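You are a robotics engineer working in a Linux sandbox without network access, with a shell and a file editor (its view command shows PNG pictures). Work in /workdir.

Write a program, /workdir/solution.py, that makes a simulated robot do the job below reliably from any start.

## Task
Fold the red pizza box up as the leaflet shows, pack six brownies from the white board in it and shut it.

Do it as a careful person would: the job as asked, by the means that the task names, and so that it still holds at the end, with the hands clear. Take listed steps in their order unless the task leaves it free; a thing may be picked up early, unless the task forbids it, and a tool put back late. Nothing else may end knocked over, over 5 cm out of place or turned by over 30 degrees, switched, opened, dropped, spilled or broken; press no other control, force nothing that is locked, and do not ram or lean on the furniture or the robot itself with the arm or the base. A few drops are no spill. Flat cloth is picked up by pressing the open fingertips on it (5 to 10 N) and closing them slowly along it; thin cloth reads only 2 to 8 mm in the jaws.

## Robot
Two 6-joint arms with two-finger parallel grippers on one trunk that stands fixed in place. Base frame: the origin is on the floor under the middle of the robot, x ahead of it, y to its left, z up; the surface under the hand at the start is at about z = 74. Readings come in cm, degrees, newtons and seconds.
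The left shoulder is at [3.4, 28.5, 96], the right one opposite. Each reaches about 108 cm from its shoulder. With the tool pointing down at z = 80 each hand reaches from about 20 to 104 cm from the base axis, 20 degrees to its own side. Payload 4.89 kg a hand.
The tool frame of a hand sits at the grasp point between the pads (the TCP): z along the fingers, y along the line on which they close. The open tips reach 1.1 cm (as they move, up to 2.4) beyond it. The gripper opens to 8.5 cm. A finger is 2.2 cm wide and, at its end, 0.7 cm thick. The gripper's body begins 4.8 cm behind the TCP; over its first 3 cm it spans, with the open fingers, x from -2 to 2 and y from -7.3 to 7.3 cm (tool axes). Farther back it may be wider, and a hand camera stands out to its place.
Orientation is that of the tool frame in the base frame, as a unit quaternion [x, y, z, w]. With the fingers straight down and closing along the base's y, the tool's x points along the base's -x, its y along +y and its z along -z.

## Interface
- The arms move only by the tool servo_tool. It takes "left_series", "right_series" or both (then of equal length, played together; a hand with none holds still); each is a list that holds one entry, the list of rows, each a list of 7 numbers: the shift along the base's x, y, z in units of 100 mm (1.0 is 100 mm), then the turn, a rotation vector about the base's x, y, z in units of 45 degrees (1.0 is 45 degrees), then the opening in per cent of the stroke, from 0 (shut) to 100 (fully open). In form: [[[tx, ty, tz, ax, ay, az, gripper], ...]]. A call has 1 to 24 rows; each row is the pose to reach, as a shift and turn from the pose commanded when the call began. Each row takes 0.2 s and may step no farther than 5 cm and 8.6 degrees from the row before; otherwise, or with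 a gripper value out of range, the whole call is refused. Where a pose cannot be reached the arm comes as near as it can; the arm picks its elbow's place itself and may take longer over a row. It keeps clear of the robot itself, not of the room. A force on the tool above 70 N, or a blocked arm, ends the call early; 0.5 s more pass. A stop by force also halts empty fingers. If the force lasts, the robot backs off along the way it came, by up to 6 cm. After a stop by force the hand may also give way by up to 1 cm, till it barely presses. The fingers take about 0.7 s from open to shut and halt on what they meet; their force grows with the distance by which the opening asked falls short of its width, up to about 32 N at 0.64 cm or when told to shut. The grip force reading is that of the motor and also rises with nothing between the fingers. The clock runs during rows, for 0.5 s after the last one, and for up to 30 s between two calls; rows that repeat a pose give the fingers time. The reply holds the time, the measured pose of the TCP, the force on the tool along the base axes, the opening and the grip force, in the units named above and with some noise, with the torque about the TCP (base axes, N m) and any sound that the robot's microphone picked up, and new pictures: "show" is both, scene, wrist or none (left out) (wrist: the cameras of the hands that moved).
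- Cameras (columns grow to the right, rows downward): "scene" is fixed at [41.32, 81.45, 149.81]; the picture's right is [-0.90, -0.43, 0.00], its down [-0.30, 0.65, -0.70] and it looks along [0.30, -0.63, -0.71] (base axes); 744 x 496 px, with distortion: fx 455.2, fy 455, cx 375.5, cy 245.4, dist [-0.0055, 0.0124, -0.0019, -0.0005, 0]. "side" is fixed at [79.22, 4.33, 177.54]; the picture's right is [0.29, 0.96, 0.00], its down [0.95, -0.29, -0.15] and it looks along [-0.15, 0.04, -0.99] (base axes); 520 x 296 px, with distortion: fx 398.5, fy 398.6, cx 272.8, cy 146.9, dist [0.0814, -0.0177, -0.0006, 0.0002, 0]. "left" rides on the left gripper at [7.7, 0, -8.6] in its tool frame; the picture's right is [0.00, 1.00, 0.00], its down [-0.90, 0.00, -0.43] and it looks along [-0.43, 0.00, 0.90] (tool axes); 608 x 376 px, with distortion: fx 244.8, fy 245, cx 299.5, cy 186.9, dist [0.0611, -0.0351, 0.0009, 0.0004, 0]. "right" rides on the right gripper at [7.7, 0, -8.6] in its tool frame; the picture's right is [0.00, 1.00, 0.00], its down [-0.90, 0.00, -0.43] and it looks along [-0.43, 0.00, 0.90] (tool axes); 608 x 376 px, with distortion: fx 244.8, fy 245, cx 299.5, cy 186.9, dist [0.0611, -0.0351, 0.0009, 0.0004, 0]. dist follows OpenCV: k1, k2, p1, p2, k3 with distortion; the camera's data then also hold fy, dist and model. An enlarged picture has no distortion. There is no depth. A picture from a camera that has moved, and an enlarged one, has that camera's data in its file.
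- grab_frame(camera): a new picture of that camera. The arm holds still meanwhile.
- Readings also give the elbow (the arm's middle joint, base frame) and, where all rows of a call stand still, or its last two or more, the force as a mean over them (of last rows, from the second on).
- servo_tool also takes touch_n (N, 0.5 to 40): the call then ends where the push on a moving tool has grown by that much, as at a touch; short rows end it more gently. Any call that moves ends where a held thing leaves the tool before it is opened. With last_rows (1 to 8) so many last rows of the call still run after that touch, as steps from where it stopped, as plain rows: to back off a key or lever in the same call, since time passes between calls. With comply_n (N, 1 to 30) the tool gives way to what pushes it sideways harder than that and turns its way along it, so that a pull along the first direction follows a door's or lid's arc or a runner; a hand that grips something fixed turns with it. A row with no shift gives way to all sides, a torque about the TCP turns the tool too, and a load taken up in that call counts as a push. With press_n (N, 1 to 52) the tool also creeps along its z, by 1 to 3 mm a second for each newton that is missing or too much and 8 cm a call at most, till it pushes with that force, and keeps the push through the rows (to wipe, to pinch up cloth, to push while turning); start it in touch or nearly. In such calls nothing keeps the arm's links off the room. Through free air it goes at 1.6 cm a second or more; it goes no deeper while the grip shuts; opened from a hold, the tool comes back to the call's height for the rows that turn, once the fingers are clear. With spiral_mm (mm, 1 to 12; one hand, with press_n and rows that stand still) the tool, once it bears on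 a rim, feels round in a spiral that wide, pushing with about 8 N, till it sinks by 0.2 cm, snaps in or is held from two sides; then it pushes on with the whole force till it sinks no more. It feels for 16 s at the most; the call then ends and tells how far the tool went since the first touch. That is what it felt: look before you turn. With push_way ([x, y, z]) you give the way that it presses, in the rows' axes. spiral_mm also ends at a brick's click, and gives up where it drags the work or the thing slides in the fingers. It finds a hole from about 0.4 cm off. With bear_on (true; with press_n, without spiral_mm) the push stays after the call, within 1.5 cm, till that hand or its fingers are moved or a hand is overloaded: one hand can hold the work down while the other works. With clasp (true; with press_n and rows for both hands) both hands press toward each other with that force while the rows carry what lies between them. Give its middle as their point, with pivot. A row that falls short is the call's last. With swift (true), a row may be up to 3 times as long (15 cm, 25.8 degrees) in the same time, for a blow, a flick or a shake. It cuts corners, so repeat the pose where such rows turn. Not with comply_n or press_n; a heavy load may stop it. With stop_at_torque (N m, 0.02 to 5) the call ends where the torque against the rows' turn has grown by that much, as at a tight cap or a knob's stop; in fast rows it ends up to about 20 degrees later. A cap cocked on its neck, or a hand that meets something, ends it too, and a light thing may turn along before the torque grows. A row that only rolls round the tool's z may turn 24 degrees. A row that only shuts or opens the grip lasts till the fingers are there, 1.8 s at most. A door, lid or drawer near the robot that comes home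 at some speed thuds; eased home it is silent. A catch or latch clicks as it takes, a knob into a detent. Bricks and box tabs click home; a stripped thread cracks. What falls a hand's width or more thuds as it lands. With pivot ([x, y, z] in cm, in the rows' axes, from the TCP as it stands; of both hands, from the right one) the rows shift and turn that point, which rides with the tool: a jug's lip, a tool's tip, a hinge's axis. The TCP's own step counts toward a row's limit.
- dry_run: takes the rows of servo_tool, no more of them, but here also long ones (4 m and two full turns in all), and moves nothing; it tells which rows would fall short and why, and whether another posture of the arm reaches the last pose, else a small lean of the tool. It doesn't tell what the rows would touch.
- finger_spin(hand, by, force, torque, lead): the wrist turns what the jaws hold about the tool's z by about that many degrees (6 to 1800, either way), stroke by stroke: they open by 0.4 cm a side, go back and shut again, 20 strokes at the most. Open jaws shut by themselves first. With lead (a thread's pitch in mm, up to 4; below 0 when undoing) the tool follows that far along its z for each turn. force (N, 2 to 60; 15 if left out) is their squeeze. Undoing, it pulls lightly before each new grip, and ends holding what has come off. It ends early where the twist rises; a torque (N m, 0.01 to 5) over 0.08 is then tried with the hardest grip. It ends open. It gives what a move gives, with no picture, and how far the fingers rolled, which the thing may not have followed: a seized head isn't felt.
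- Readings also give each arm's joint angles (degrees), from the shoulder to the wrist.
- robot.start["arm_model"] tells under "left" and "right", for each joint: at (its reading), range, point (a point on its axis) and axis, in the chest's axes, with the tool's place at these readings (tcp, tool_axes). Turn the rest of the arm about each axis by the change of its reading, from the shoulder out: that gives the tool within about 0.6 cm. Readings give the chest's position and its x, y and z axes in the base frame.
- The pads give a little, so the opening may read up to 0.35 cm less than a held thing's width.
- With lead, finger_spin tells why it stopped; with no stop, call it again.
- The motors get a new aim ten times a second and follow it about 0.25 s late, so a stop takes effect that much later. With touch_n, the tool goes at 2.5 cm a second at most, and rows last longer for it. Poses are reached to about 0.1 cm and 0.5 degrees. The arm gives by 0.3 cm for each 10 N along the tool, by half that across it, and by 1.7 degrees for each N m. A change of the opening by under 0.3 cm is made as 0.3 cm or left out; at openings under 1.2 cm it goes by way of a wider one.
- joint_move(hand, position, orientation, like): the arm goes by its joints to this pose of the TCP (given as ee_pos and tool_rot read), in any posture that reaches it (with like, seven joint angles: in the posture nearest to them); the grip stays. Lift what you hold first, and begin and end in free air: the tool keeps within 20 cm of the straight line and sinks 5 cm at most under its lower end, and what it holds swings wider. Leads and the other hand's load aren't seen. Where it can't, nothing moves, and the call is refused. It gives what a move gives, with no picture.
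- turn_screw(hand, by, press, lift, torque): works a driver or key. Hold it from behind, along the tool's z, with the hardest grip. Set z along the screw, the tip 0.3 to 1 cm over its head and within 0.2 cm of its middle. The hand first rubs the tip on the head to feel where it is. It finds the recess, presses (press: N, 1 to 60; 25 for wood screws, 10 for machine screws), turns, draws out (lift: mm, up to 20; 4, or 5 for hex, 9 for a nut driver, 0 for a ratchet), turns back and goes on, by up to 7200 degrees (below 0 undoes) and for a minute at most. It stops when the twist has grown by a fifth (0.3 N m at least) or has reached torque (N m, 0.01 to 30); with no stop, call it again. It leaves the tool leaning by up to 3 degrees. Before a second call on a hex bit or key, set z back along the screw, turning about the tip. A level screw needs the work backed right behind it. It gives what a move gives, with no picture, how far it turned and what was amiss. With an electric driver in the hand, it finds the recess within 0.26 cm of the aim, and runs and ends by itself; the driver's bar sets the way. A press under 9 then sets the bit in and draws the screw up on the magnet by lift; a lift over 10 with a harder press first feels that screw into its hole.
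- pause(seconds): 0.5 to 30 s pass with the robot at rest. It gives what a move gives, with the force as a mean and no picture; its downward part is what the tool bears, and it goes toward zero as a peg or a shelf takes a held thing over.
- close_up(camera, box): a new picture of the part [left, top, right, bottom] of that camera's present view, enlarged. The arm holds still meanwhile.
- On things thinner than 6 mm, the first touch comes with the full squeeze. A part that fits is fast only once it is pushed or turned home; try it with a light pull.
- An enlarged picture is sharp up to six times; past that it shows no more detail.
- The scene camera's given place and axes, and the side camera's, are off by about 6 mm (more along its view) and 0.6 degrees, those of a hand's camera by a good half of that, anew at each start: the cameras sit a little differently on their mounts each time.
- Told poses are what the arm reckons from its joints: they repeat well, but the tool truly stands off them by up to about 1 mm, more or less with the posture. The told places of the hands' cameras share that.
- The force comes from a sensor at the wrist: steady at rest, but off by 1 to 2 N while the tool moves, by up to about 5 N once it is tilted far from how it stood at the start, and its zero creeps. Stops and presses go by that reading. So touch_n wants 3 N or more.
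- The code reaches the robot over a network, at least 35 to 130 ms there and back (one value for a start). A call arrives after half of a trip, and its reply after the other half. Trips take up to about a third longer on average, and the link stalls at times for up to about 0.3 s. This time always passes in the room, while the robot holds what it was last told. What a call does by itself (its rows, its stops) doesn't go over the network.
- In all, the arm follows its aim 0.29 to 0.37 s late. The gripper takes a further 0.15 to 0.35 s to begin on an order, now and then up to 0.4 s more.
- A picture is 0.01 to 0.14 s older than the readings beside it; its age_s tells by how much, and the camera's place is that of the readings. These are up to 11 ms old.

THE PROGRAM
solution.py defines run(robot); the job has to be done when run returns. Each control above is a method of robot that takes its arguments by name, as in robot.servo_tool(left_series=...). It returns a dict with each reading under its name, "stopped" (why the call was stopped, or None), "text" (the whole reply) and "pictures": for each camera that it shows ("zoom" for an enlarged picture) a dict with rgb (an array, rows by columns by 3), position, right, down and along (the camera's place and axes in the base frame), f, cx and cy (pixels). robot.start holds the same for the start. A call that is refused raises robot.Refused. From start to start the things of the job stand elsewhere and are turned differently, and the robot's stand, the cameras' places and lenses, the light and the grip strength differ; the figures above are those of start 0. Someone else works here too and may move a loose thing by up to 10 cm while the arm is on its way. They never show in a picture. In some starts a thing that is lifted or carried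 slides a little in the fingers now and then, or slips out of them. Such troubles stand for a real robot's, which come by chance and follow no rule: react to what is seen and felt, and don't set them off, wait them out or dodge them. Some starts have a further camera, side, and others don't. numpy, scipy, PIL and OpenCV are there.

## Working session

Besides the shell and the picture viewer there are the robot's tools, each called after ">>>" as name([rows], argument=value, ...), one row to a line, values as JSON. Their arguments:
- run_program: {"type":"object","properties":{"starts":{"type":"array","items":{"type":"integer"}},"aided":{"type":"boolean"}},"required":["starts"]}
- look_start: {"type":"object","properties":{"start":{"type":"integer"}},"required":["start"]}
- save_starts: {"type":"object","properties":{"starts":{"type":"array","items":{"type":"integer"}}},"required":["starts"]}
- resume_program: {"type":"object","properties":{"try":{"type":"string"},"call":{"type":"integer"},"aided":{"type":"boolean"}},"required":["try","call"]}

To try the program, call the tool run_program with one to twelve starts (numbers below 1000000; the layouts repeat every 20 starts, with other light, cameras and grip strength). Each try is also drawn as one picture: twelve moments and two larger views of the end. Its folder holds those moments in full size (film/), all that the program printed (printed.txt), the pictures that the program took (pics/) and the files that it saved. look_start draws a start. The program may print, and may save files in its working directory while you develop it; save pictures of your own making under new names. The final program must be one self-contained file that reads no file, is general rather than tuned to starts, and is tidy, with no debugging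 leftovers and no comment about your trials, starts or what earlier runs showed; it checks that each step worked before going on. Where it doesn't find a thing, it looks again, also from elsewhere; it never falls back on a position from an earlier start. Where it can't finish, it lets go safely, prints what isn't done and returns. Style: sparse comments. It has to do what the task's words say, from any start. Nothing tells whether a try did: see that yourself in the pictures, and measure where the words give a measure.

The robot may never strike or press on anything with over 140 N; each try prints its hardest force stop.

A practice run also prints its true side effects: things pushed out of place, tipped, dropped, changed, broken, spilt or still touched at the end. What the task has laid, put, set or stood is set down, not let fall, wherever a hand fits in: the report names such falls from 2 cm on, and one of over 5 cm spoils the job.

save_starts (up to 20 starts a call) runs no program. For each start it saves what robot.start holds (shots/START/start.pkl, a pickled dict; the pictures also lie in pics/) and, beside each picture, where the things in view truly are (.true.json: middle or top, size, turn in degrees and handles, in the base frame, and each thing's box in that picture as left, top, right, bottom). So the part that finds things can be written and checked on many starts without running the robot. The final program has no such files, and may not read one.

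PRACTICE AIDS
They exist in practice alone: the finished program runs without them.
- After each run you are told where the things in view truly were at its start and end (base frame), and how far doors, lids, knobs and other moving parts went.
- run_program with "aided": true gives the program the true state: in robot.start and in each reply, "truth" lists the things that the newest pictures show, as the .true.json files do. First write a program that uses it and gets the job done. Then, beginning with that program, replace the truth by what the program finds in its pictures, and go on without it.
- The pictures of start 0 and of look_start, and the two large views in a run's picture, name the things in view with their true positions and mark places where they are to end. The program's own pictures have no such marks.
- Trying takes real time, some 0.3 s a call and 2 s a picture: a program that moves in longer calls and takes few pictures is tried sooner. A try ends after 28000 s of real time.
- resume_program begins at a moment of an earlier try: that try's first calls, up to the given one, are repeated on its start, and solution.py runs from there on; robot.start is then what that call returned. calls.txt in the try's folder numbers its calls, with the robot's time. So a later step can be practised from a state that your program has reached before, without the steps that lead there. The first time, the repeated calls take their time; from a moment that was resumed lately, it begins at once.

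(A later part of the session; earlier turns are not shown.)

```bash
cd /workdir && sed -n 420,770p src/fold.py
```

```text
        reach, height = np.array([WALL, 0.65, INNER]) @ np.column_stack([cosd(slopes), sind(slopes)])
        sweep = min(7.2, height - 1.3)
        self.approach('right', finger('right', -3.5, reach + 3, sweep), 10.5)
        arms.move('right', *[finger('right', -3.5, x, up) for x, up in np.linspace((reach + 1.4, sweep), (-1, 7.2), 7)],
                  *[rolling('right', a, 3.5, eased=eased) for a, eased in ((50, 0), (60, 0), (70, 0.6), (80, 0.9))])
        self.log('roll', 'right')
        self.lift_off('left', 4)
        self.approach('left', rolling('left', 90, 4.0, 2.5, 0.3), 7.5)
        arms.move('left', rolling('left', 90, 4.0, eased=0.3))
        self.log('taken', 'left')
        self.snap('taken', hinge)
        arms.move('right', arms.shifted('right', 1.5 * Z), finger('right', -6, -1, 9), astride(8, 1.5, 8.5), astride(8, 1.3), astride(8, 0.3))
        arms.move('left', *[rolling('left', a, np.interp(a, [90, 150], [4.0, 2.9]), eased=0.3) for a in np.linspace(100, 150, 7)])
        self.log('roll', 'left')
        self.snap('roll', hinge)
        arms.move('right', *[astride(opening, 0.3) for opening in np.linspace(7, 1, 14)], *[(*astride(1, 0.2)[:2], 0.0)] * 3)
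        self.log('pinched', 'right')
        if not 0.6 < arms.opening('right') < 1.8:
            raise Failed('the two walls did not come together')
        p, leaning, _ = pose(hinge + 6 * box.u - 0.5 * out + 6.4 * Z, upright(box.u, out, -15))
        arms.move('left', finger('left', 6, -5, 5), finger('left', 6, -4.5, 8), (p + 1.5 * Z, leaning, 0.0), (p, leaning, 0.0))
        self.log('pinched', 'right')
        self.snap('pinched', hinge)
        arms.clicks = 0
        arms.press('right', 25, 6, bear_on=True)
        self.log('bearing', 'right')
        arms.move('left', arms.shifted('left', -1.8 * Z), step=0.45, touch_n=5)
        for _ in range(4):
            arms.press('left', 52, 8)
            self.log('pressed', 'left')
            if arms.clicks >= 2:
                break
        arms.press('left', 45, 4)
        arms.move('left', arms.shifted('left', 4 * Z), finger('left', 3, -12, 10))

    def latch_front(self):
        for _ in range(3):
            try:
                self.roll_inner_wall()
            except Failed as trouble:
                print(f'inner wall: {trouble}')
            if self.arms.clicks:
                self.fixed = LATCHED
                self.angles.update(LATCHED)
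                return
            for hand in HANDS:
                self.lift_off(hand, 11)
            self.angles.update(top=50.0, inner=50.0)
            self.approach('right', self.stance(OVER_FRONT))
            self.look(OVER_FRONT, 'front', 'inner')
            self.hold('left', 6.5, 30, 20, OVER_FRONT)
        raise Failed('the tabs did not click home')

    def fold_lid_flaps(self):
        def wing(sign, attempt):
            box = self.box
            self.fold_flap(f'{SIDES[sign]} wing', box.at(sign * WING_U, 24, CARD / 2), sign * box.u, box.u, WING, 20, 110, 0.5)

        def flap(attempt):
            box = self.box
            self.fold_flap('flap', box.at(0, LID_V + LID_LENGTH, CARD / 2), box.v, box.v, FLAP, 20, 178 + 2 * attempt, 5)

        goal = self.work_place(15.8)
        self.drag('right', goal)
        self.approach('left', self.stance(OVER_LID), 12)
        self.look(OVER_FLOOR)
        self.shift_box('right', goal, OVER_FLOOR)
        self.hold('right', 18, 45, 30, OVER_LID)
        # the wings are left splayed, so that they wedge the lid shut
        for sign in SIDES:
            self.fold(f'{SIDES[sign]} wing', 45, OVER_LID._replace(u=8 * sign, v=29, height=20), lambda attempt: wing(sign, attempt))
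        self.fold('flap', 95, OVER_FLAP, flap)

    # The lid

    def lid_point(self, wall, lid, radius=LID_LENGTH):
        """A point of the lid's middle line, with the back wall and the lid at these angles to the table."""
        return self.box.at(0, END_V + WALL * cosd(wall) + radius * cosd(lid), CARD / 2 + WALL * sind(wall) + radius * sind(lid))

    def outside(self, angle):
        return sind(angle) * self.box.v - cosd(angle) * Z

    def behind_lid(self, angle, radius=None):
        """The left fingertips against the lid's outer face, when it stands at this angle to the table."""
        q = upright(-self.box.u, self.box.v, np.interp(angle, [40, 170], [50, 8]))
        point = self.lid_point(min(angle, 90), angle, radius or np.interp(angle, [20, 85], [16.5, 11]))
        return pose(point + CARD / 2 * self.outside(angle) - q.apply([1.1, 0, 0]), q)

    def beyond_lid(self, angle, height):
        p, q, opening = self.behind_lid(angle)
        return p + 7 * self.box.v + height * Z, q, opening

    def lift_lid(self):
        """Lifts the lid by its flap, so that it stays up far enough for a finger to get under it."""
        arms, box = self.arms, self.box

        def on_flap(a, opening=0.0, depth=1.3):
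            lid = a + min(a / 4, 4)
            along = cosd(lid + 100) * box.v + sind(lid + 100) * Z
            return pose(self.lid_point(a, lid) + depth * along, upright(box.v, -box.v, lid + 10), opening)

        self.approach('left', on_flap(0, 4.0, 5.5), 6)
        arms.move('left', on_flap(0, 4.0), on_flap(0, 2.5), on_flap(0, 1.0), on_flap(0))
        arms.grip('left', 0)
        arms.move('left', *map(on_flap, np.linspace(0, 55, 10)[1:]), *[on_flap(55)] * 15)
        self.log('lid lifted', 'left')
        held = arms.opening('left') > 0.12
        arms.move('left', *map(on_flap, np.linspace(49, 22, 5)), *[on_flap(22, 3.0)] * 4, on_flap(22, 3.0, 7))
        return held

    def raise_lid(self):
        arms = self.arms
        for _ in range(3):
            if self.angles['back'] < 12:
                self.lift_off('right')
                self.hold('right', -3, 22, 35, OVER_FLAP)
                if not self.lift_lid():
                    self.look(OVER_FLAP._replace(height=26), 'back')
                    continue
            arms.move('left', self.beyond_lid(6, 17), self.beyond_lid(6, 1), *map(self.behind_lid, np.linspace(6, 122, 17)))
            self.log('lid up', 'left')
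            arms.wait(6)
            arms.move('left', *map(self.behind_lid, np.linspace(110, 40, 8)), self.beyond_lid(40, 3), self.beyond_lid(25, 22))
            self.lift_off('right')
            self.angles.update(back=39.0, lid=12.0)
            self.look(OVER_FLOOR, 'back')
            if self.angles['back'] >= 28:
                return
        raise Failed('the back wall would not come up')

    def on_wing(self, angle, offset, radius=12.0):
        """A corner of the shut right fingers beside the near wing, `offset` out from its crease."""
        box = self.box
        q = upright(cosd(20) * box.v - sind(20) * box.u, -0.6 * box.u - 0.8 * box.v, 35)
        point = self.lid_point(90, angle, radius) - (WING_U + offset) * box.u - 2.2 * self.outside(angle)
        return pose(point - q.apply([-1.1, -PAD, 0]), q)

    def at_corner(self, angle, inset, twist=29, radius=12.0):
        """One left finger behind the lid, `inset` from its far edge; the twist brings the other round to the far wing."""
        box, opening = self.box, 4.8
        q = turn(cosd(angle) * box.v + sind(angle) * Z, -twist) * self.behind_lid(angle)[1]
        point = self.lid_point(90, angle, radius) + (WING_U - inset) * box.u + CARD / 2 * self.outside(angle)
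        return pose(point - q.apply([1.1, 0, 0]), q, opening, opening / 2)

    def lower_lid(self):
        """Tips the lid forward, squeezes both wings in between the walls and presses it down."""
        arms, behind, corner = self.arms, self.behind_lid, self.at_corner

        def wings(angle, offset):
            radius = np.interp(angle, [115, 140], [12, 12.7])
            return {'left': corner(angle, 4.2 - offset, radius=radius), 'right': self.on_wing(angle, offset, radius)}

        def aside(u, v, height):
            return pose(self.box.at(u, v, height), self.on_wing(112, 0)[1])

        low = min(25, max(6, self.angles['back'] - 12))
        self.close_in(lambda: arms.move('left', self.beyond_lid(low, 17), self.beyond_lid(low, 1)), OVER_FLOOR)
        arms.move('right', aside(-17, -4, 16))
        arms.move('left', *map(behind, np.linspace(low, 100, 14)), behind(106, 12))
        self.log('lid up', 'left')
        arms.move('left', corner(108, 7, 0), corner(110, 2.3, 0), corner(112, 2.3), step=2.5)
        self.snap('cradled', self.lid_point(90, 120, 8))
        arms.move('right', self.on_wing(112, 4), self.on_wing(112, 1.9))
        arms.together(*[wings(112, offset) for offset in (1.4, 0.9, 0.4, -0.1, -0.5, -0.8)])
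        self.log('squeezed', 'left')
        self.log('squeezed', 'right')
        self.snap('squeezed', self.lid_point(90, 120, 8))
        arms.together(*[wings(angle, -0.8) for angle in range(116, 157, 4)])
        self.log('carried', 'left')
        self.log('carried', 'right')
        self.snap('carried', self.lid_point(90, 120, 8))
        arms.together(wings(156, 0.5), wings(156, 1.9))
        arms.move('right', self.on_wing(156, 4, 12.7), aside(-15, -12, 12), aside(-10, -24, 18))
        arms.move('left', corner(150, 2.3, 0, 12.7), corner(150, 7, 0, 13), behind(150, 13.5))
        self.snap('over', self.lid_point(90, 120, 8))
        arms.move('left', *[behind(angle, 13.5) for angle in (156, 160, 163, 166, 169, 172, 176, 180)], touch_n=15)
        self.log('lid down', 'left')
        arms.press('left', 12, 6)
        self.log('pressed', 'left')
        self.snap('pressed', self.lid_point(90, 120, 8))
        arms.wait(3)
        arms.move('left', arms.shifted('left', 3 * Z), step=0.75)

    def shut_lid(self):
        for _ in range(3):
            before = dict(self.angles)
            self.lower_lid()
            self.angles.update(SHUT)
            self.approach('left', self.stance(OVER_TOP), 22)
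            self.arms.wait(3)
            if self.locate(self.view('left'), share=0.75) and self.angles['back'] + self.angles['lid'] > 177:
                return
            self.angles = before
            self.look(OVER_FLOOR, 'back', 'lid')
        raise Failed('the lid does not stay shut')

    # Packing

    def is_packed(self, brownie):
        u, v, _ = self.box.local(brownie.foot)
        return abs(u) < SIDE_U - 1 and abs(v) < END_V - 1

    def take_stock(self):
        """The brownies in the box, and those seen outside it."""
        view = self.look(OVER_FLOOR)
        packed = [b for b in brownies(view, self.box.origin, 11, TABLE + CARD) if self.is_packed(b)]
        waiting = [b for b in brownies(view, self.box.at(4, -20), 26, TABLE + BOARD) if not self.is_packed(b)]
        note('stock', len(packed), len(waiting), [(round(b.score, 2), self.box.local(b.foot)[:2].round(1).tolist()) for b in packed + waiting])
        return packed, waiting

    def find_waiting(self):
        for dx, dy in ((1, 0), (-7, 8), (9, -8), (-7, -8), (9, 8)):
            self.approach('right', pose(self.board + [dx, dy, 20], upright(Y), STROKE))
            view = self.view('right')
            waiting = [b for b in brownies(view, view.eye + 8 * X, 28, TABLE + BOARD) if not self.is_packed(b)]
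            if waiting:
                return waiting
        return []

    def gripping(self, brownie, others):
        """The way to hold the hand over a brownie: closing along the box if that leaves room for the fingers."""
        def room(yaw):
            gaps = []
            for finger in brownie.foot + np.outer((-3.8, 3.8), turn(Z, yaw).apply(Y)):
                u, v, _ = self.box.local(finger)
                gaps.append(abs(max(abs(u) - SIDE_U, abs(v) - 9.7)) - 1.5)
                gaps += [np.linalg.norm((finger - b.foot)[:2]) - 3.3 for b in others if np.linalg.norm(b.foot - brownie.foot) > 2.5]
            return min(0.2, *gaps)

        offset = (brownie.yaw - self.box.yaw + 45) % 90 - 45
        yaw = max(self.box.yaw + offset, self.box.yaw + offset - np.copysign(90, offset), key=room)
        return upright(turn(Z, yaw).apply(Y))

    def in_hand(self):
        """The view, and where the held brownie's foot is from the fingertips, in the tool's axes."""
        view, (_, q), tip = self.view('right'), self.arms.measured('right'), self.arms.tip('right')
        for brownie in brownies(view, tip, 3.5, tip[2] - 0.7, 1.8, 0.8):
            offset = q.inv().apply(brownie.foot - tip)
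            note('in hand', brownie.score, offset)
            if abs(offset[0]) < 2 and abs(offset[1]) < 0.8:
                return view, offset
        raise Failed('the brownie is not in the hand')

    def pick(self, brownie, others):
        arms = self.arms
        for _ in range(3):
            above = pose(np.append(brownie.foot[:2], TABLE + 7), self.gripping(brownie, others), WIDE)
            self.approach('right', above)
            view = self.view('right')
            level = TABLE + (CARD if self.is_packed(brownie) else BOARD)
            near = brownies(view, brownie.foot, 13, level)
            if not near:
                raise Failed('the brownie is gone')
            before, brownie = brownie, min(near, key=lambda b: np.linalg.norm(b.foot - brownie.foot))
            note('over', brownie.score, brownie.foot, brownie.foot - before.foot, brownie.yaw)
            if np.linalg.norm((brownie.foot - before.foot)[:2]) < 2:
                break
        foot = np.append(brownie.foot[:2], level)
        p, q, _ = pose(foot + 0.5 * Z, self.gripping(brownie, others), SQUEEZE)
        arms.move('right', (p + 3.2 * Z, q, WIDE), (p, q, WIDE), (p, q, 5.0), step=3)
        arms.grip('right', SQUEEZE)
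        self.log('brownie', 'right')

    def carry(self, slot):
        """Takes the gripped brownie just clear of the front wall and sets it down at a place in the box."""
        arms = self.arms

        def holding(foot, offset, q=None):
            q = upright(self.box.v) if q is None else q
            return pose(foot - q.apply(offset), q, SQUEEZE)

        clear, (p, q, _) = TABLE + 5.8, arms.aim['right']
        arms.carrying = True
        arms.move('right', (p + 2.2 * Z, q, SQUEEZE), step=1.5)
        _, offset = self.in_hand()
        arms.move('right', holding(np.append((arms.tip('right') + q.apply(offset))[:2], clear), offset, q),
                  holding(self.box.at(*slot, 5.8), offset), step=3)
        for _ in range(3):
            before, (view, offset) = self.box, self.in_hand()
            if not self.locate(view, share=0.45) or self.box.apart(before) < 1.2:
                break
            arms.move('right', holding(self.box.at(*slot, 5.8), offset), step=3)
        arms.move('right', *[holding(self.box.at(*slot, CARD + up), offset) for up in (3.5, 1, 0.4, 0.05)], step=3)
        arms.carrying = False
        self.log('set', 'right')
        arms.grip('right', 5.6)
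        arms.move('right', arms.shifted('right', 6.5 * Z), step=3)

    def pack(self):
        def blocks(brownie, slot):
            half = BROWNIE / 2 * (abs(cosd(brownie.yaw - self.box.yaw)) + abs(sind(brownie.yaw - self.box.yaw)))
            return (np.abs(self.box.local(brownie.foot)[:2] - slot) < half + np.array([2.3, 3.4])).all()

        for _ in range(14):
            packed, waiting = self.take_stock()
            if len(packed) >= 6:
                return
            strays = [b for b in packed if sum(blocks(b, slot) for slot in SLOTS) > 1]
            waiting = strays or waiting or self.find_waiting()
            if not waiting:
                continue
            brownie = min(waiting, key=lambda b: np.linalg.norm(b.foot - self.box.origin))
            free = [slot for slot in SLOTS if not any(blocks(b, slot) for b in packed if b is not brownie)]
            if not free:
                raise Failed('no free place in the box')
            try:
                self.pick(brownie, packed + waiting)
                self.carry(free[0])
            except Failed as trouble:
                print(f'brownie: {trouble}')
                self.unhand()
        raise Failed(f'only {len(packed)} brownies are in the box')

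    def unhand(self):
        """Opens the right hand, having set down what may still be in it."""
        arms = self.arms
        if arms.carrying:
            arms.carrying = False
            arms.move('right', arms.shifted('right', (TABLE + 3.7 - arms.tip('right')[2]) * Z), step=0.6, touch_n=3)
            arms.grip('right', WIDE)
        self.lift_off('right')

    def stand_back(self):
        self.unhand()
        for hand in HANDS:
            self.lift_off(hand, 18)


def run(robot):
    job = Job(robot)
    stages = [('finding the box', job.survey), ('measuring it', job.calibrate), ('side walls', job.fold_walls),
              ('ears', job.fold_ears), ('front wall', job.raise_front), ('inner wall and tabs', job.latch_front),
              ('wings and flap of the lid', job.fold_lid_flaps), ('back wall', job.raise_lid),
              ('packing six brownies', job.pack), ('shutting the lid', job.shut_lid)]
    try:
        while stages:
            stages[0][1]()
            stages.pop(0)
        print('The box is folded, packed with six brownies and shut.')
    except (Failed, robot.Refused) as trouble:
        print(f"Stopped: {trouble}. Not done: {', '.join(name for name, _ in stages)}.")
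    try:
        job.stand_back()
    except (Failed, robot.Refused) as trouble:
        print(f'The hands could not be drawn clear: {trouble}')
```

```bash
cd /workdir && cat src/see.py src/dev.py; cat src/p1.py; cat v/ed.py; cat show.sh; ls runs | tail -20
```

```text
TABLE = 74.0
SIDE_U, END_V, EAR_V, WALL = 9.65, 10.15, 9.82, 4.8
TOP_V, INNER_V, INNER = 14.95, 15.6, 4.75
LID_V, LID_LENGTH, WING_U, WING, FLAP = 14.95, 19.35, 9.25, 3.95, 4.0
BROWNIE, BROWNIE_TOP, BROWNIE_HEIGHT, NUT, BOARD = 4.5, 4.28, 2.5, 0.3, 1.0


def blank():
    """The flat box as convex panels: name, parent, a point of the crease, the way out from it, outline."""
    def across(half0, v0, half1, v1):
        return [(-half0, v0), (half0, v0), (half1, v1), (-half1, v1)]

    lid_end = LID_V + LID_LENGTH
    panels = [('floor', None, (0, 0), (1, 0), across(SIDE_U, -END_V, SIDE_U, END_V)),
              ('front', 'floor', (0, -END_V), (0, -1), across(9.8, -END_V, 9.8, -TOP_V)),
              ('top', 'front', (0, -TOP_V), (0, -1), across(9.35, -TOP_V, 9.35, -INNER_V)),
              ('inner', 'top', (0, -INNER_V), (0, -1), across(9.35, -INNER_V, 9.1, -INNER_V - INNER)),
              ('back', 'floor', (0, END_V), (0, 1), across(SIDE_U, END_V, SIDE_U, LID_V)),
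              ('lid', 'back', (0, LID_V), (0, 1), across(WING_U, LID_V, WING_U, lid_end)),
              ('flap', 'lid', (0, lid_end), (0, 1), across(8.75, lid_end, 7.6, lid_end + FLAP))]
    for side, s in (('near', -1), ('far', 1)):
        def mirrored(*points):
            return [(s * u, v) for u, v in points]

        rim = SIDE_U + WALL
        panels += [
            (f'{side} wall', 'floor', (s * SIDE_U, 0), (s, 0), mirrored((SIDE_U, -EAR_V), (rim, -EAR_V), (rim, EAR_V), (SIDE_U, EAR_V))),
            (f'{side} front ear', f'{side} wall', (0, -EAR_V), (0, -1), mirrored((9.95, -EAR_V), (14.3, -EAR_V), (14.3, -13.85), (13.3, -15.85), (9.95, -15.85))),
            (f'{side} back ear', f'{side} wall', (0, EAR_V), (0, 1), mirrored((9.95, EAR_V), (14.3, EAR_V), (14.3, 13.35), (13.3, 15.35), (9.95, 15.35))),
            (f'{side} wing', 'lid', (s * WING_U, 0), (s, 0), mirrored((WING_U, 15.5), (10.7, 16.2), (12, 17.7), (13.2, 20), (13.2, 32.1), (WING_U, 33.6))),
            (f'{side} tab', 'inner', (0, -20.35), (0, -1), mirrored((3.7, -20.35), (7, -20.35), (6.8, -20.65), (3.9, -20.65)))]
    return panels


class Panel:
    def __init__(self, name, parent, crease, out, outline, creases):
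        self.name, self.parent, self.crease = name, parent, np.array([*crease, CARD / 2])
        self.axis = np.cross([*out, 0], Z)
        corners = np.array([(*c, 0) for c in outline], float)
        planes, cut, points, tangents = [(0, 0, 1, CARD), (0, 0, -1, 0)], [False, False], [], []
        for a, b in zip(corners, np.roll(corners, -1, 0)):
            length = np.linalg.norm(b - a)
            normal = np.cross(b - a, Z) / length
            normal *= np.sign(normal @ (a - corners.mean(0)))
            planes.append((*normal, normal @ a))
            cut.append(not any(np.abs((np.array([a, b])[:, :2] - at) @ way).max() < 0.01 for at, way in creases))
            count = int(length / 0.9)
            for height in (0, CARD):
                points += [a + (b - a) * (k + 0.5) / count + height * Z for k in range(count)]
                tangents += [(b - a) / length] * count
        self.planes, self.cut = np.array(planes, float), np.array(cut)
        self.points, self.tangents = np.array(points), np.array(tangents)


PANELS = [Panel(*panel, [(np.array(p[2]), p[3]) for p in blank() if p[1] and panel[0] in p[:2]]) for panel in blank()]
CREASES = [panel.name for panel in PANELS[1:] if 'tab' not in panel.name]


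def unfold(box, angles):
    """Each panel's rotation and offset from the flat blank to the room."""
    places = {}
    for panel in PANELS:
        if panel.parent is None:
            places[panel.name] = np.column_stack([box.u, box.v, Z]), box.origin
            continue
        rotation, offset = places[panel.parent]
        fold = cv2.Rodrigues(panel.axis * np.radians(angles.get(panel.name, 0.0)))[0]
        places[panel.name] = rotation @ fold, offset + rotation @ (panel.crease - fold @ panel.crease)
    return places


def cast(places, eye, rays):
    """For each ray: how far away it meets the card, and whether that is a red face rather than a cut edge."""
    depth, red = np.full(len(rays), np.inf), np.zeros(len(rays), bool)
    for panel in PANELS:
        rotation, offset = places[panel.name]
        normals = panel.planes[:, :3] @ rotation.T
        slope = rays @ normals.T + 1e-9
        reach = (panel.planes[:, 3] + normals @ (offset - eye)) / slope
        entries = np.where(slope < 0, reach, -np.inf)
        entry = entries.max(1)
        hit = (entry > 0) & (entry < np.where(slope > 0, reach, np.inf).min(1)) & (entry < depth)
        depth[hit], red[hit] = entry[hit], ~panel.cut[entries[hit].argmax(1)]
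    return depth, red


class View:
    """A hand camera's picture. `mount` is how the camera sits off its told place: shift (cm) and turn (degrees)."""

    def __init__(self, hand, picture, mount):
        self.hand, self.picture = hand, picture
        self.rgb = cv2.GaussianBlur(picture['rgb'].astype(np.float32), (0, 0), 0.7)
        r, g, b = self.rgb.transpose(2, 0, 1)
        self.redness = r - 2 * g + b
        self.red = (self.redness > 14) & ((r + 8) * (b + 8) > 1.4 * (g + 8) ** 2)
        self.dark = (self.rgb.max(2) < 75) & ~self.red
        self.remount(mount)

    def remount(self, mount):
        axes = np.array([self.picture[key] for key in ('right', 'down', 'along')], float)
        self.eye = self.picture['position'] + mount[:3] @ axes
        self.axes = cv2.Rodrigues(np.radians(mount[3:]))[0] @ axes

    def project(self, points):
        picture, seen = self.picture, (points - self.eye) @ self.axes.T
        x, y = (seen[..., k] / np.maximum(seen[..., 2], 1e-3) for k in (0, 1))
        k1, k2, p1, p2, k3 = picture.get('dist', np.zeros(5))
        r2 = np.minimum(x * x + y * y, 2.4)
        gain = 1 + r2 * (k1 + r2 * (k2 + r2 * k3))
        x, y = x * gain + 2 * p1 * x * y + p2 * (r2 + 2 * x * x), y * gain + p1 * (r2 + 2 * y * y) + 2 * p2 * x * y
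        return np.stack([picture['cx'] + picture['f'] * x, picture['cy'] + picture.get('fy', picture['f']) * y], -1)

    def on_level(self, pixel, z):
        picture = self.picture
        lens = np.array([[picture['f'], 0, picture['cx']], [0, picture.get('fy', picture['f']), picture['cy']], [0, 0, 1]])
        plain = cv2.undistortPoints(np.array([[pixel]], float), lens, np.array(picture.get('dist', np.zeros(5)), float))
        ray = np.append(plain.ravel(), 1) @ self.axes
        return self.eye + ray * (z - self.eye[2]) / ray[2]

    def sample(self, image, pixels):
        """The image at these pixels (rows by columns by 2); not a number outside it."""
        pixels = np.clip(pixels, -9, 9999).astype(np.float32)
        return cv2.remap(image.astype(np.float32), pixels[..., 0], pixels[..., 1], cv2.INTER_LINEAR, borderValue=[np.nan] * 3)

    def outline(self, places, names):
        """The model's points where red should end: panel, flat point, pixel and the way out of the red."""
        chosen = [(k, panel) for k, panel in enumerate(PANELS) if panel.name in names]
        owner = np.concatenate([np.full(len(panel.points), k) for k, panel in chosen])
        flat = np.concatenate([panel.points for _, panel in chosen])
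        points = placed(places, owner, flat)
        tangents = placed(places, owner, flat + np.concatenate([panel.tangents for _, panel in chosen])) - points
        rays = points - self.eye
        step = np.cross(rays, tangents)
        step *= (np.linalg.norm(rays, axis=1) / np.linalg.norm(step, axis=1) / self.picture['f'])[:, None]
        (depth0, red0), (depth1, red1) = (cast(places, self.eye, rays + s * step) for s in (-0.4, 0.4))
        beyond0, beyond1 = (cast(places, self.eye, rays + s * step)[1] for s in (-1.8, 1.8))
        keep = (red0 != red1) & (red0 == beyond0) & (red1 == beyond1) & (np.abs(np.minimum(depth0, depth1) - 1) < 0.02)
        pixels = self.project(points)
        along = self.project(points + 0.05 * tangents) - pixels
        outward = along[:, ::-1] * [1, -1] / (np.linalg.norm(along, axis=1, keepdims=True) + 1e-9)
        outward *= (np.sign((outward * (self.project(points + step) - pixels)).sum(1)) * np.where(red0, 1, -1))[:, None]
        keep &= ((pixels > 4) & (pixels < np.array(self.red.shape[::-1]) - 5)).all(1)
        return owner[keep], flat[keep], pixels[keep], outward[keep]

    def red_ends(self, pixels, outward, span):
        """How far along each way the red really ends, within `span` pixels; not a number where it doesn't."""
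        if not len(pixels):
            return np.zeros(0)
        ways = np.arange(-span - 2.5, span + 2.6, 0.5)
        profile = self.sample(self.redness, pixels[:, None] + ways[:, None] * outward[:, None])
        inside, outside = profile[:, :-8], profile[:, 8:]
        drop = profile[:, 2:-6] - profile[:, 6:-2]
        ways, before, after, here = ways[5:-5], drop[:, :-2], drop[:, 2:], drop[:, 1:-1]
        ends = (here >= before) & (here > after) & (inside > 22)[:, 1:-1] & (outside < 0.65 * inside)[:, 1:-1]
        best = np.where(ends, np.abs(ways), np.inf).argmin(1)
        pick = np.arange(len(pixels)), best
        with np.errstate(all='ignore'):
            fine = 0.25 * (after[pick] - before[pick]) / (2 * here[pick] - before[pick] - after[pick])
        return np.where(ends.any(1), ways[best] + fine, np.nan)


def placed(places, owner, flat):
    rotations, offsets = (np.array([places[panel.name][k] for panel in PANELS]) for k in (0, 1))
    return np.einsum('nij,nj->ni', rotations[owner], flat) + offsets[owner]


def family(crease):
    """A crease's panel and all that hang on it."""
    return [crease] + [name for panel in PANELS if panel.parent == crease for name in family(panel.name)]


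Match = namedtuple('Match', 'agreeing expected box angles mounts doubt')


def fit(views, box, angles, names=(), hands=(), ignored=(), spans=(14, 7, 3.5, 2)):
    """Moves the box, the named creases and these hands' camera mounts till the outline lies on that of the red."""
    start = np.array([*box.origin[:2], box.yaw, *(angles[name] for name in names), *np.zeros(6 * len(hands))])
    spread = np.array([3, 3, 10, *[8] * len(names), *[0.4, 0.4, 0.4, 0.5, 0.5, 0.5] * len(hands)])
    panels = [panel.name for panel in PANELS if panel.name not in ignored]

    def state(x):
        moved = dict(zip(hands, x[3 + len(names):].reshape(-1, 6)))
        for view in views if moved else ():
            view.remount(moved[view.hand])
        return Frame(*x[:3], TABLE), {**angles, **dict(zip(names, x[3:]))}, moved

    def misses(x):
        places = unfold(*state(x)[:2])
        return np.concatenate([((view.project(placed(places, owner, flat)) - ends) * outward).sum(1)
                               for view, (owner, flat, ends, outward) in zip(views, matches)])

    x = start.copy()
    for span in spans:
        places, matches, expected = unfold(*state(x)[:2]), [], 0
        for view in views:
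            owner, flat, pixels, outward = view.outline(places, panels)
            way = view.red_ends(pixels, outward, span)
            found = np.isfinite(way)
            matches.append((owner[found], flat[found], (pixels + way[:, None] * outward)[found], outward[found]))
            expected += len(owner)
        miss = misses(x)
        slopes = np.column_stack([(misses(x + 0.01 * step) - miss) / 0.01 for step in np.eye(len(x))])
        change = np.zeros(len(x))
        for scale in np.geomspace(span, max(span / 6, 0.5), 6):
            weights = 0.3 / (scale ** 2 + (miss + slopes @ change) ** 2)
            firmness = slopes.T @ (slopes * weights[:, None]) + np.diag(spread ** -2.0)
            change = -np.linalg.solve(firmness, slopes.T @ (weights * miss) + (x - start) / spread ** 2)
        x = x + change
    doubt = np.sqrt(np.diag(np.linalg.inv(firmness))[:3]) @ [1, 1, 0.25]
    return Match((np.abs(misses(x)) < 1.3).sum(), expected, *state(x), doubt)


def table_grid(centre, half, pitch):
    ticks = np.arange(-half, half + pitch / 2, pitch)
    return np.stack([*np.meshgrid(centre[0] + ticks, centre[1] + ticks, indexing='ij'), np.full((len(ticks),) * 2, TABLE + CARD)], -1)


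def silhouette(view, box, angles, grid):
    depth, _ = cast(unfold(box, angles), view.eye, grid.reshape(-1, 3) - view.eye)
    return np.isfinite(depth).reshape(grid.shape[:2]).astype(np.float32)


def hidden(view, box, angles):
    """The points of the flat lid that something else hides."""
    grid = table_grid(box.at(0, 27), 20, 0.25)
    inside = cv2.erode(silhouette(view, box, angles, grid), np.ones((5, 5), np.uint8)) > 0
    other = np.nan_to_num(view.sample(~view.red & ~view.dark, view.project(grid)))
    other = cv2.morphologyEx(other, cv2.MORPH_OPEN, np.ones((4, 4), np.uint8)) > 0.9
    return grid[inside & other & ((grid - box.origin) @ box.v > LID_V + 3)]


def search(view, box, angles, reach, turns):
    """The place within `reach` of the expected one where the box's silhouette best covers the red."""
    pitch, half = 0.6, 48
    shape = silhouette(view, box, angles, table_grid(box.origin, half, pitch))
    shape = 2 * shape - cv2.dilate(shape, np.ones((9, 9), np.uint8))
    wide = table_grid(box.origin, half + reach, pitch)
    seen = np.nan_to_num(view.sample(np.where(view.red, 1, np.where(view.dark, 0, -1)), view.project(wide)))
    best = []
    for yaw in turns:
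        turned = cv2.warpAffine(shape, cv2.getRotationMatrix2D(((len(shape) - 1) / 2,) * 2, float(yaw), 1), shape.shape)
        _, score, _, (column, row) = cv2.minMaxLoc(cv2.matchTemplate(seen, turned, cv2.TM_CCORR))
        best.append((score, *(box.origin[:2] + np.array([row, column]) * pitch - reach), box.yaw + yaw))
    return Frame(*max(best)[1:], TABLE)


def scan(view, box, angles, crease):
    """The angle at which a crease's panels best match the picture."""
    def score(angle):
        _, _, pixels, outward = view.outline(unfold(box, {**angles, crease: angle}), family(crease))
        way = view.red_ends(pixels, outward, 3)
        return np.where(np.isfinite(way), np.exp(-way ** 2 / 4), -0.3).sum()

    return float(max(range(0, 121, 4), key=score))


def table_edge(views):
    """The x at which the grey floor gives way to the wooden top, or None."""
    xs, rise = np.arange(15, 70, 0.25), 0
    for view in views:
        ys = view.eye[1] + np.arange(-36, 36, 0.5)
        pixels = view.project(np.stack([*np.meshgrid(xs, ys, indexing='ij'), np.full((len(xs), len(ys)), TABLE)], -1))
        r, _, b = view.sample(np.where((view.red | view.dark)[..., None], np.nan, view.rgb), pixels).transpose(2, 0, 1)
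        warmth = (r - b) / (r + b + 20)
        # from in front of the edge, the table's frame shows too
        rise = rise + np.nansum(np.clip((warmth[4:] - warmth[:-4]) / 0.08, -1, 1), 1) * (xs[2:-2] < view.eye[0] + 5)
    rise = np.convolve(rise, [0.25, 0.5, 0.25], 'same')
    note('rise', rise.max(), np.sort(rise[abs(np.arange(len(rise)) - rise.argmax()) > 6])[-1])
    return xs[2 + rise.argmax()] if rise.max() > 120 else None


Brownie = namedtuple('Brownie', 'score foot yaw')


def nuts(view, centre, half, level):
    """Pixels of the nuts on those brownies that stand at about this level."""
    pitch = 0.15
    grid = table_grid(centre, half, pitch)
    grid[..., 2] = level + BROWNIE_HEIGHT + NUT
    pixels = view.project(grid)
    rgb = np.nan_to_num(view.sample(view.rgb, pixels), nan=255)
    middle, patch = cv2.GaussianBlur(rgb, (0, 0), 0.22 / pitch), cv2.GaussianBlur(rgb, (0, 0), 0.2 / pitch)
    ring = np.array([np.roll(patch, np.rint(1.35 / pitch * np.array([cosd(a), sind(a)])).astype(int), (0, 1)) for a in range(0, 360, 30)])
    contrast = (middle[..., :2].sum(-1) + 10) / (ring[..., :2].sum(-1).max(0) + 10)
    (r, g, b), crust = middle.transpose(2, 0, 1), np.median(ring, 0)
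    found = (contrast > 1.12) & (r + g > 2.2 * b) & (r > 0.9 * g) & (g > 0.65 * r) & (crust[..., 0] > crust[..., 1]) & (crust[..., 1] > 0.5 * crust[..., 0])
    count, labels = cv2.connectedComponents(found.astype(np.uint8))
    return [np.average(pixels[labels == k], 0, contrast[labels == k] - 1.1) for k in range(1, count)]


def brownie_at(view, nut, level, below, above):
    """Fits a square top round a nut; its size tells the height of the foot, within so much of a level."""
    pitch, top = 0.05, view.on_level(nut, level + BROWNIE_HEIGHT)
    height = view.eye[2] - top[2]
    yaws, ways = np.arange(-45, 45, 1.5), np.arange(1.1, 3.6, pitch)
    outs = np.array([turn(Z, yaw).apply([X, Y, -X, -Y]) for yaw in yaws])[:, :, None, None]
    points = top + outs * ways[:, None, None] + np.cross(Z, outs) * np.linspace(-1.5, 1.5, 11)[:, None]
    shade = view.sample(np.log(view.rgb + 25), view.project(points).reshape(len(yaws) * 4, -1, 2)).reshape(points.shape)
    gap = max(2, round(1.2 * height / view.picture['f'] / pitch))
    unlike = np.linalg.norm(shade - np.nanmedian(shade[:, :, :10], (0, 1, 2, 3)), axis=-1)
    unlike = unlike ** 2 / (unlike ** 2 + 0.4 ** 2)
    step = np.nan_to_num(unlike[:, :, 2 * gap:] - unlike[:, :, :-2 * gap]).mean(-1)
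    ways, best = ways[gap:-gap], []
    for total in range(2 * len(ways) - 1):
        size = 2 * ways[0] + total * pitch
        rise = height * (1 - BROWNIE_TOP / size)
        slack = height * pitch / size
        if -below - slack <= rise <= above + slack:
            first = np.arange(max(0, total - len(ways) + 1), min(len(ways), total + 1))
            pairs = step[:, :2][..., first] + step[:, 2:][..., total - first]
            k = pairs.max(-1).sum(-1).argmax()
            middle = top + (ways[first[pairs[k].argmax(-1)]] - size / 2) @ outs[k, :2, 0, 0]
            foot = middle + (view.eye - middle) * rise / height - BROWNIE_HEIGHT * Z
            best.append((pairs[k].max(-1).sum() / 4, total, foot, yaws[k]))
    score, _, foot, yaw = max(best)
    return Brownie(score, foot, yaw)


def brownies(view, centre, half, level, below=0.0, above=0.0):
    """The brownies seen within `half` of a point, the clearest first."""
    found = []
    candidates = [brownie_at(view, nut, level, below, above) for nut in nuts(view, centre, half, level)]
    for brownie in sorted(candidates, key=lambda b: -b.score):
        if brownie.score > 0.3 and all(np.linalg.norm((brownie.foot - other.foot)[:2]) > 3 for other in found):
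            found.append(brownie)
    return found


import os, pickle, time, traceback
np.set_printoptions(precision=2, suppress=True, linewidth=200)
_LOG = open('log.txt', 'w', buffering=1)
START = int(re.search(r'start(\d+)', os.getcwd()).group(1))
_NAMES = {'left side': 'near wall', 'right side': 'far wall', 'left front ear': 'near front ear', 'right front ear': 'far front ear', 'left back ear': 'near back ear', 'right back ear': 'far back ear', 'front wall': 'front', 'wall top': 'top', 'inner wall': 'inner', 'back wall': 'back', 'lid': 'lid', 'left lid wing': 'near wing', 'right lid wing': 'far wing', 'lid flap': 'flap'}
def _abbr(n): return ''.join(w[0] for w in n.split()).upper() + ('g' if 'wing' in n else '') if ' ' in n else n
def note(*a): print('   ', *[np.round(x, 2) if isinstance(x, (float, np.ndarray)) else x for x in a], file=_LOG)
_print = print
def print(*a, **k):
    _print(*a, **k)
    if 'file' not in k: _print('  !!', *a, file=_LOG)
def _proj(c, P):
    d = np.asarray(P, float) - c['position']; z = max(d @ c['along'], 1e-3)
    return c['cx'] + c['f'] * (d @ c['right']) / z, c['cy'] + c['f'] * (d @ c['down']) / z
def _true(truth):
    T = {t['name']: t for t in truth or []}
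    return T.get('red pizza box'), {_NAMES[k[14:]]: t['now'] for k, t in T.items() if k.startswith('red') and k[14:] in _NAMES and 'now' in t}
_Job = Job
class Job(_Job):
    snaps, cam, half, nview = True, 'scene', 17, 0
    def log(self, tag, hand):
        a = self.arms; b = self.box; r = a.reading; M = np.column_stack([b.u, b.v, Z])
        extra = [l[:100] for l in r['text'].split('\n')[1:] if 'heard' in l]
        print(f"{r['time']:.0f} {tag} {hand[0]} tip={b.local(a.tip(hand))} F={np.round(a.force(hand) @ M,1)} op={a.opening(hand)} gf={r[hand+'_finger_force']} oF={np.round(a.force(HANDS[hand=='left']) @ M,0)}", (r['stopped'] or '')[:60], *extra, file=_LOG)
    def view(self, hand):
        r = self.robot.grab_frame(camera=hand); p = r['pictures'][hand]; self.nview += 1
        v = View(hand, p, self.mounts[hand]); v.truth, v.n = r.get('truth'), self.nview
        q = dict(p); q['png'] = cv2.imencode('.png', q.pop('rgb')[..., ::-1])[1]
        state = dict(box=self.box and (*self.box.origin[:2], self.box.yaw), angles=self.angles, fixed=self.fixed, mounts=self.mounts, edge=self.edge, board=self.board, board_reach=self.board_reach, holder=self.holder)
        pickle.dump(dict(hand=hand, pic=q, truth=v.truth, state=state, time=self.arms.reading['time'], aim={h: (a[0], a[1].as_quat(), a[2]) for h, a in self.arms.aim.items()}), open(f'view{self.nview:03d}.pkl', 'wb'))
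        return v
    def compare(self, view, m, creases):
        b, ta = _true(view.truth)
        err = '' if b is None else f"err={m.box.origin[:2] - b['centre'][:2]} {m.box.yaw - b['yaw']:.1f}"
        ang = ' '.join(f"{_abbr(n)}={m.angles[n]:.0f}/{ta.get(n, float('nan')):.0f}" for n in CREASES if n in creases or abs(m.angles[n] - ta.get(n, m.angles[n])) > 5)
        print(f"{self.arms.reading['time']:.0f} look#{view.n} {view.hand[0]} {m.box.origin[:2]} {m.box.yaw:.1f} q={m.agreeing}/{m.expected}={m.agreeing / max(1, m.expected):.2f} d={m.doubt:.2f} {err} {ang}", file=_LOG)
    def snap(self, tag, P):
        if not self.snaps: return
        if not hasattr(self, 'cams'): self.cams = self.robot.start.get('pictures', {}).get(self.cam) or self.robot.grab_frame(camera=self.cam)['pictures'][self.cam]; self.nsnap = 0
        c = self.cams; u, v = _proj(c, P); w = self.half * c['f'] / np.linalg.norm(P - c['position'])
        H, W = c['rgb'].shape[:2]; h = w * H / W; u = np.clip(u, w, W - w); v = np.clip(v, h, H - h)
        r = self.robot.close_up(camera=self.cam, box=[int(max(0, u - w)), int(max(0, v - h)), int(min(W, u + w)), int(min(H, v + h))])
        self.nsnap += 1
        cv2.imwrite(f"s{self.nsnap:02d}_{tag.replace(' ', '_')}.jpg", r['pictures']['zoom']['rgb'][..., ::-1])
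        b, ta = _true(r.get('truth'))
        print(f"    [{self.nsnap}] {tag}:", ' '.join(f'{_abbr(n)}={a:.0f}' for n, a in ta.items() if n not in self.fixed), b and (b['centre'], b['yaw'], b['tilt']), file=_LOG)
    def stand_back(self):
        super().stand_back()
        if self.box: self.snap('end', self.box.at(0, 0, 3))

def resumed(robot, path):
    if 'left_ee_pos' not in robot.start:
        robot.start.update({k: v for k, v in robot.pause(seconds=0.5).items() if k != 'pictures'})
    job = Job(robot); d = pickle.load(open(path, 'rb')); s = d['state']
    job.__dict__.update(s); job.box = Frame(*s['box'], TABLE)
    for h in HANDS: job.arms.aim[h] = (*job.arms.aim[h][:2], d['aim'][h][2])
    return job
_run = run
def run(robot):
    try: (globals().get('main') or _run)(robot)
    except Exception: print(traceback.format_exc()); raise

def main(robot):
    job = Job(robot); arms = job.arms
    def dry(hand, poses):
        p0, q0, _ = arms.aim[hand]
        rows = [[*map(float, (p - p0) / 10), *map(float, (q * q0.inv()).as_rotvec(degrees=True) / 45), 0.0] for p, q, _ in poses]
        return robot.dry_run(**{hand + '_series': [rows]})
    arms.move('right', (np.array([55, -30, 100.]), upright(Y), STROKE))
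    first = True
    for name, closing in (('+U', X), ('-U', -X), ('+V', Y)):
        for lean in (-15, 0, 15):
            for y in (14, 24, 34, 44, 54):
                q = upright(closing, -X, lean)
                poses = [pose([x, y, 76.5], q) for x in np.arange(43, 19.5, -1)]
                r = dry('left', poses)
                t = r['text']
                if first: note(t); note(list(r.keys())); first = False
                note(name, lean, y, t.replace('\n', ' | ')[:260])
class F:
    def __init__(s,p): s.p='/workdir/src/'+p; s.s=open(s.p).read()
    def rep(s,a,b,n=1):
        assert s.s.count(a)==n,(s.s.count(a),a)
        s.s=s.s.replace(a,b); return s
    def between(s,a,b,new):
        i=s.s.index(a); j=s.s.index(b,i) if b else len(s.s); s.s=s.s[:i]+new+s.s[j:]; return s
    def save(s): open(s.p,'w').write(s.s)
#!/bin/bash
cd /workdir; d=${D:-$(ls -d runs/*/ | tail -1)}; date; echo $d; cut -c1-220 $d/log.txt; ls $d/s*.jpg >/dev/null 2>&1 && python3 mont.py v/a.png ${1:-5} ${2:-0.5} $d/s*.jpg
034_start31
034_start4
034_start51
034_start7
035_start0
036_start7
037_start7
038_start0
038_start1
038_start11
038_start13
038_start14
038_start18
039_start18
040_start0
040_start1
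040_start11
040_start13
040_start14
040_start18
```

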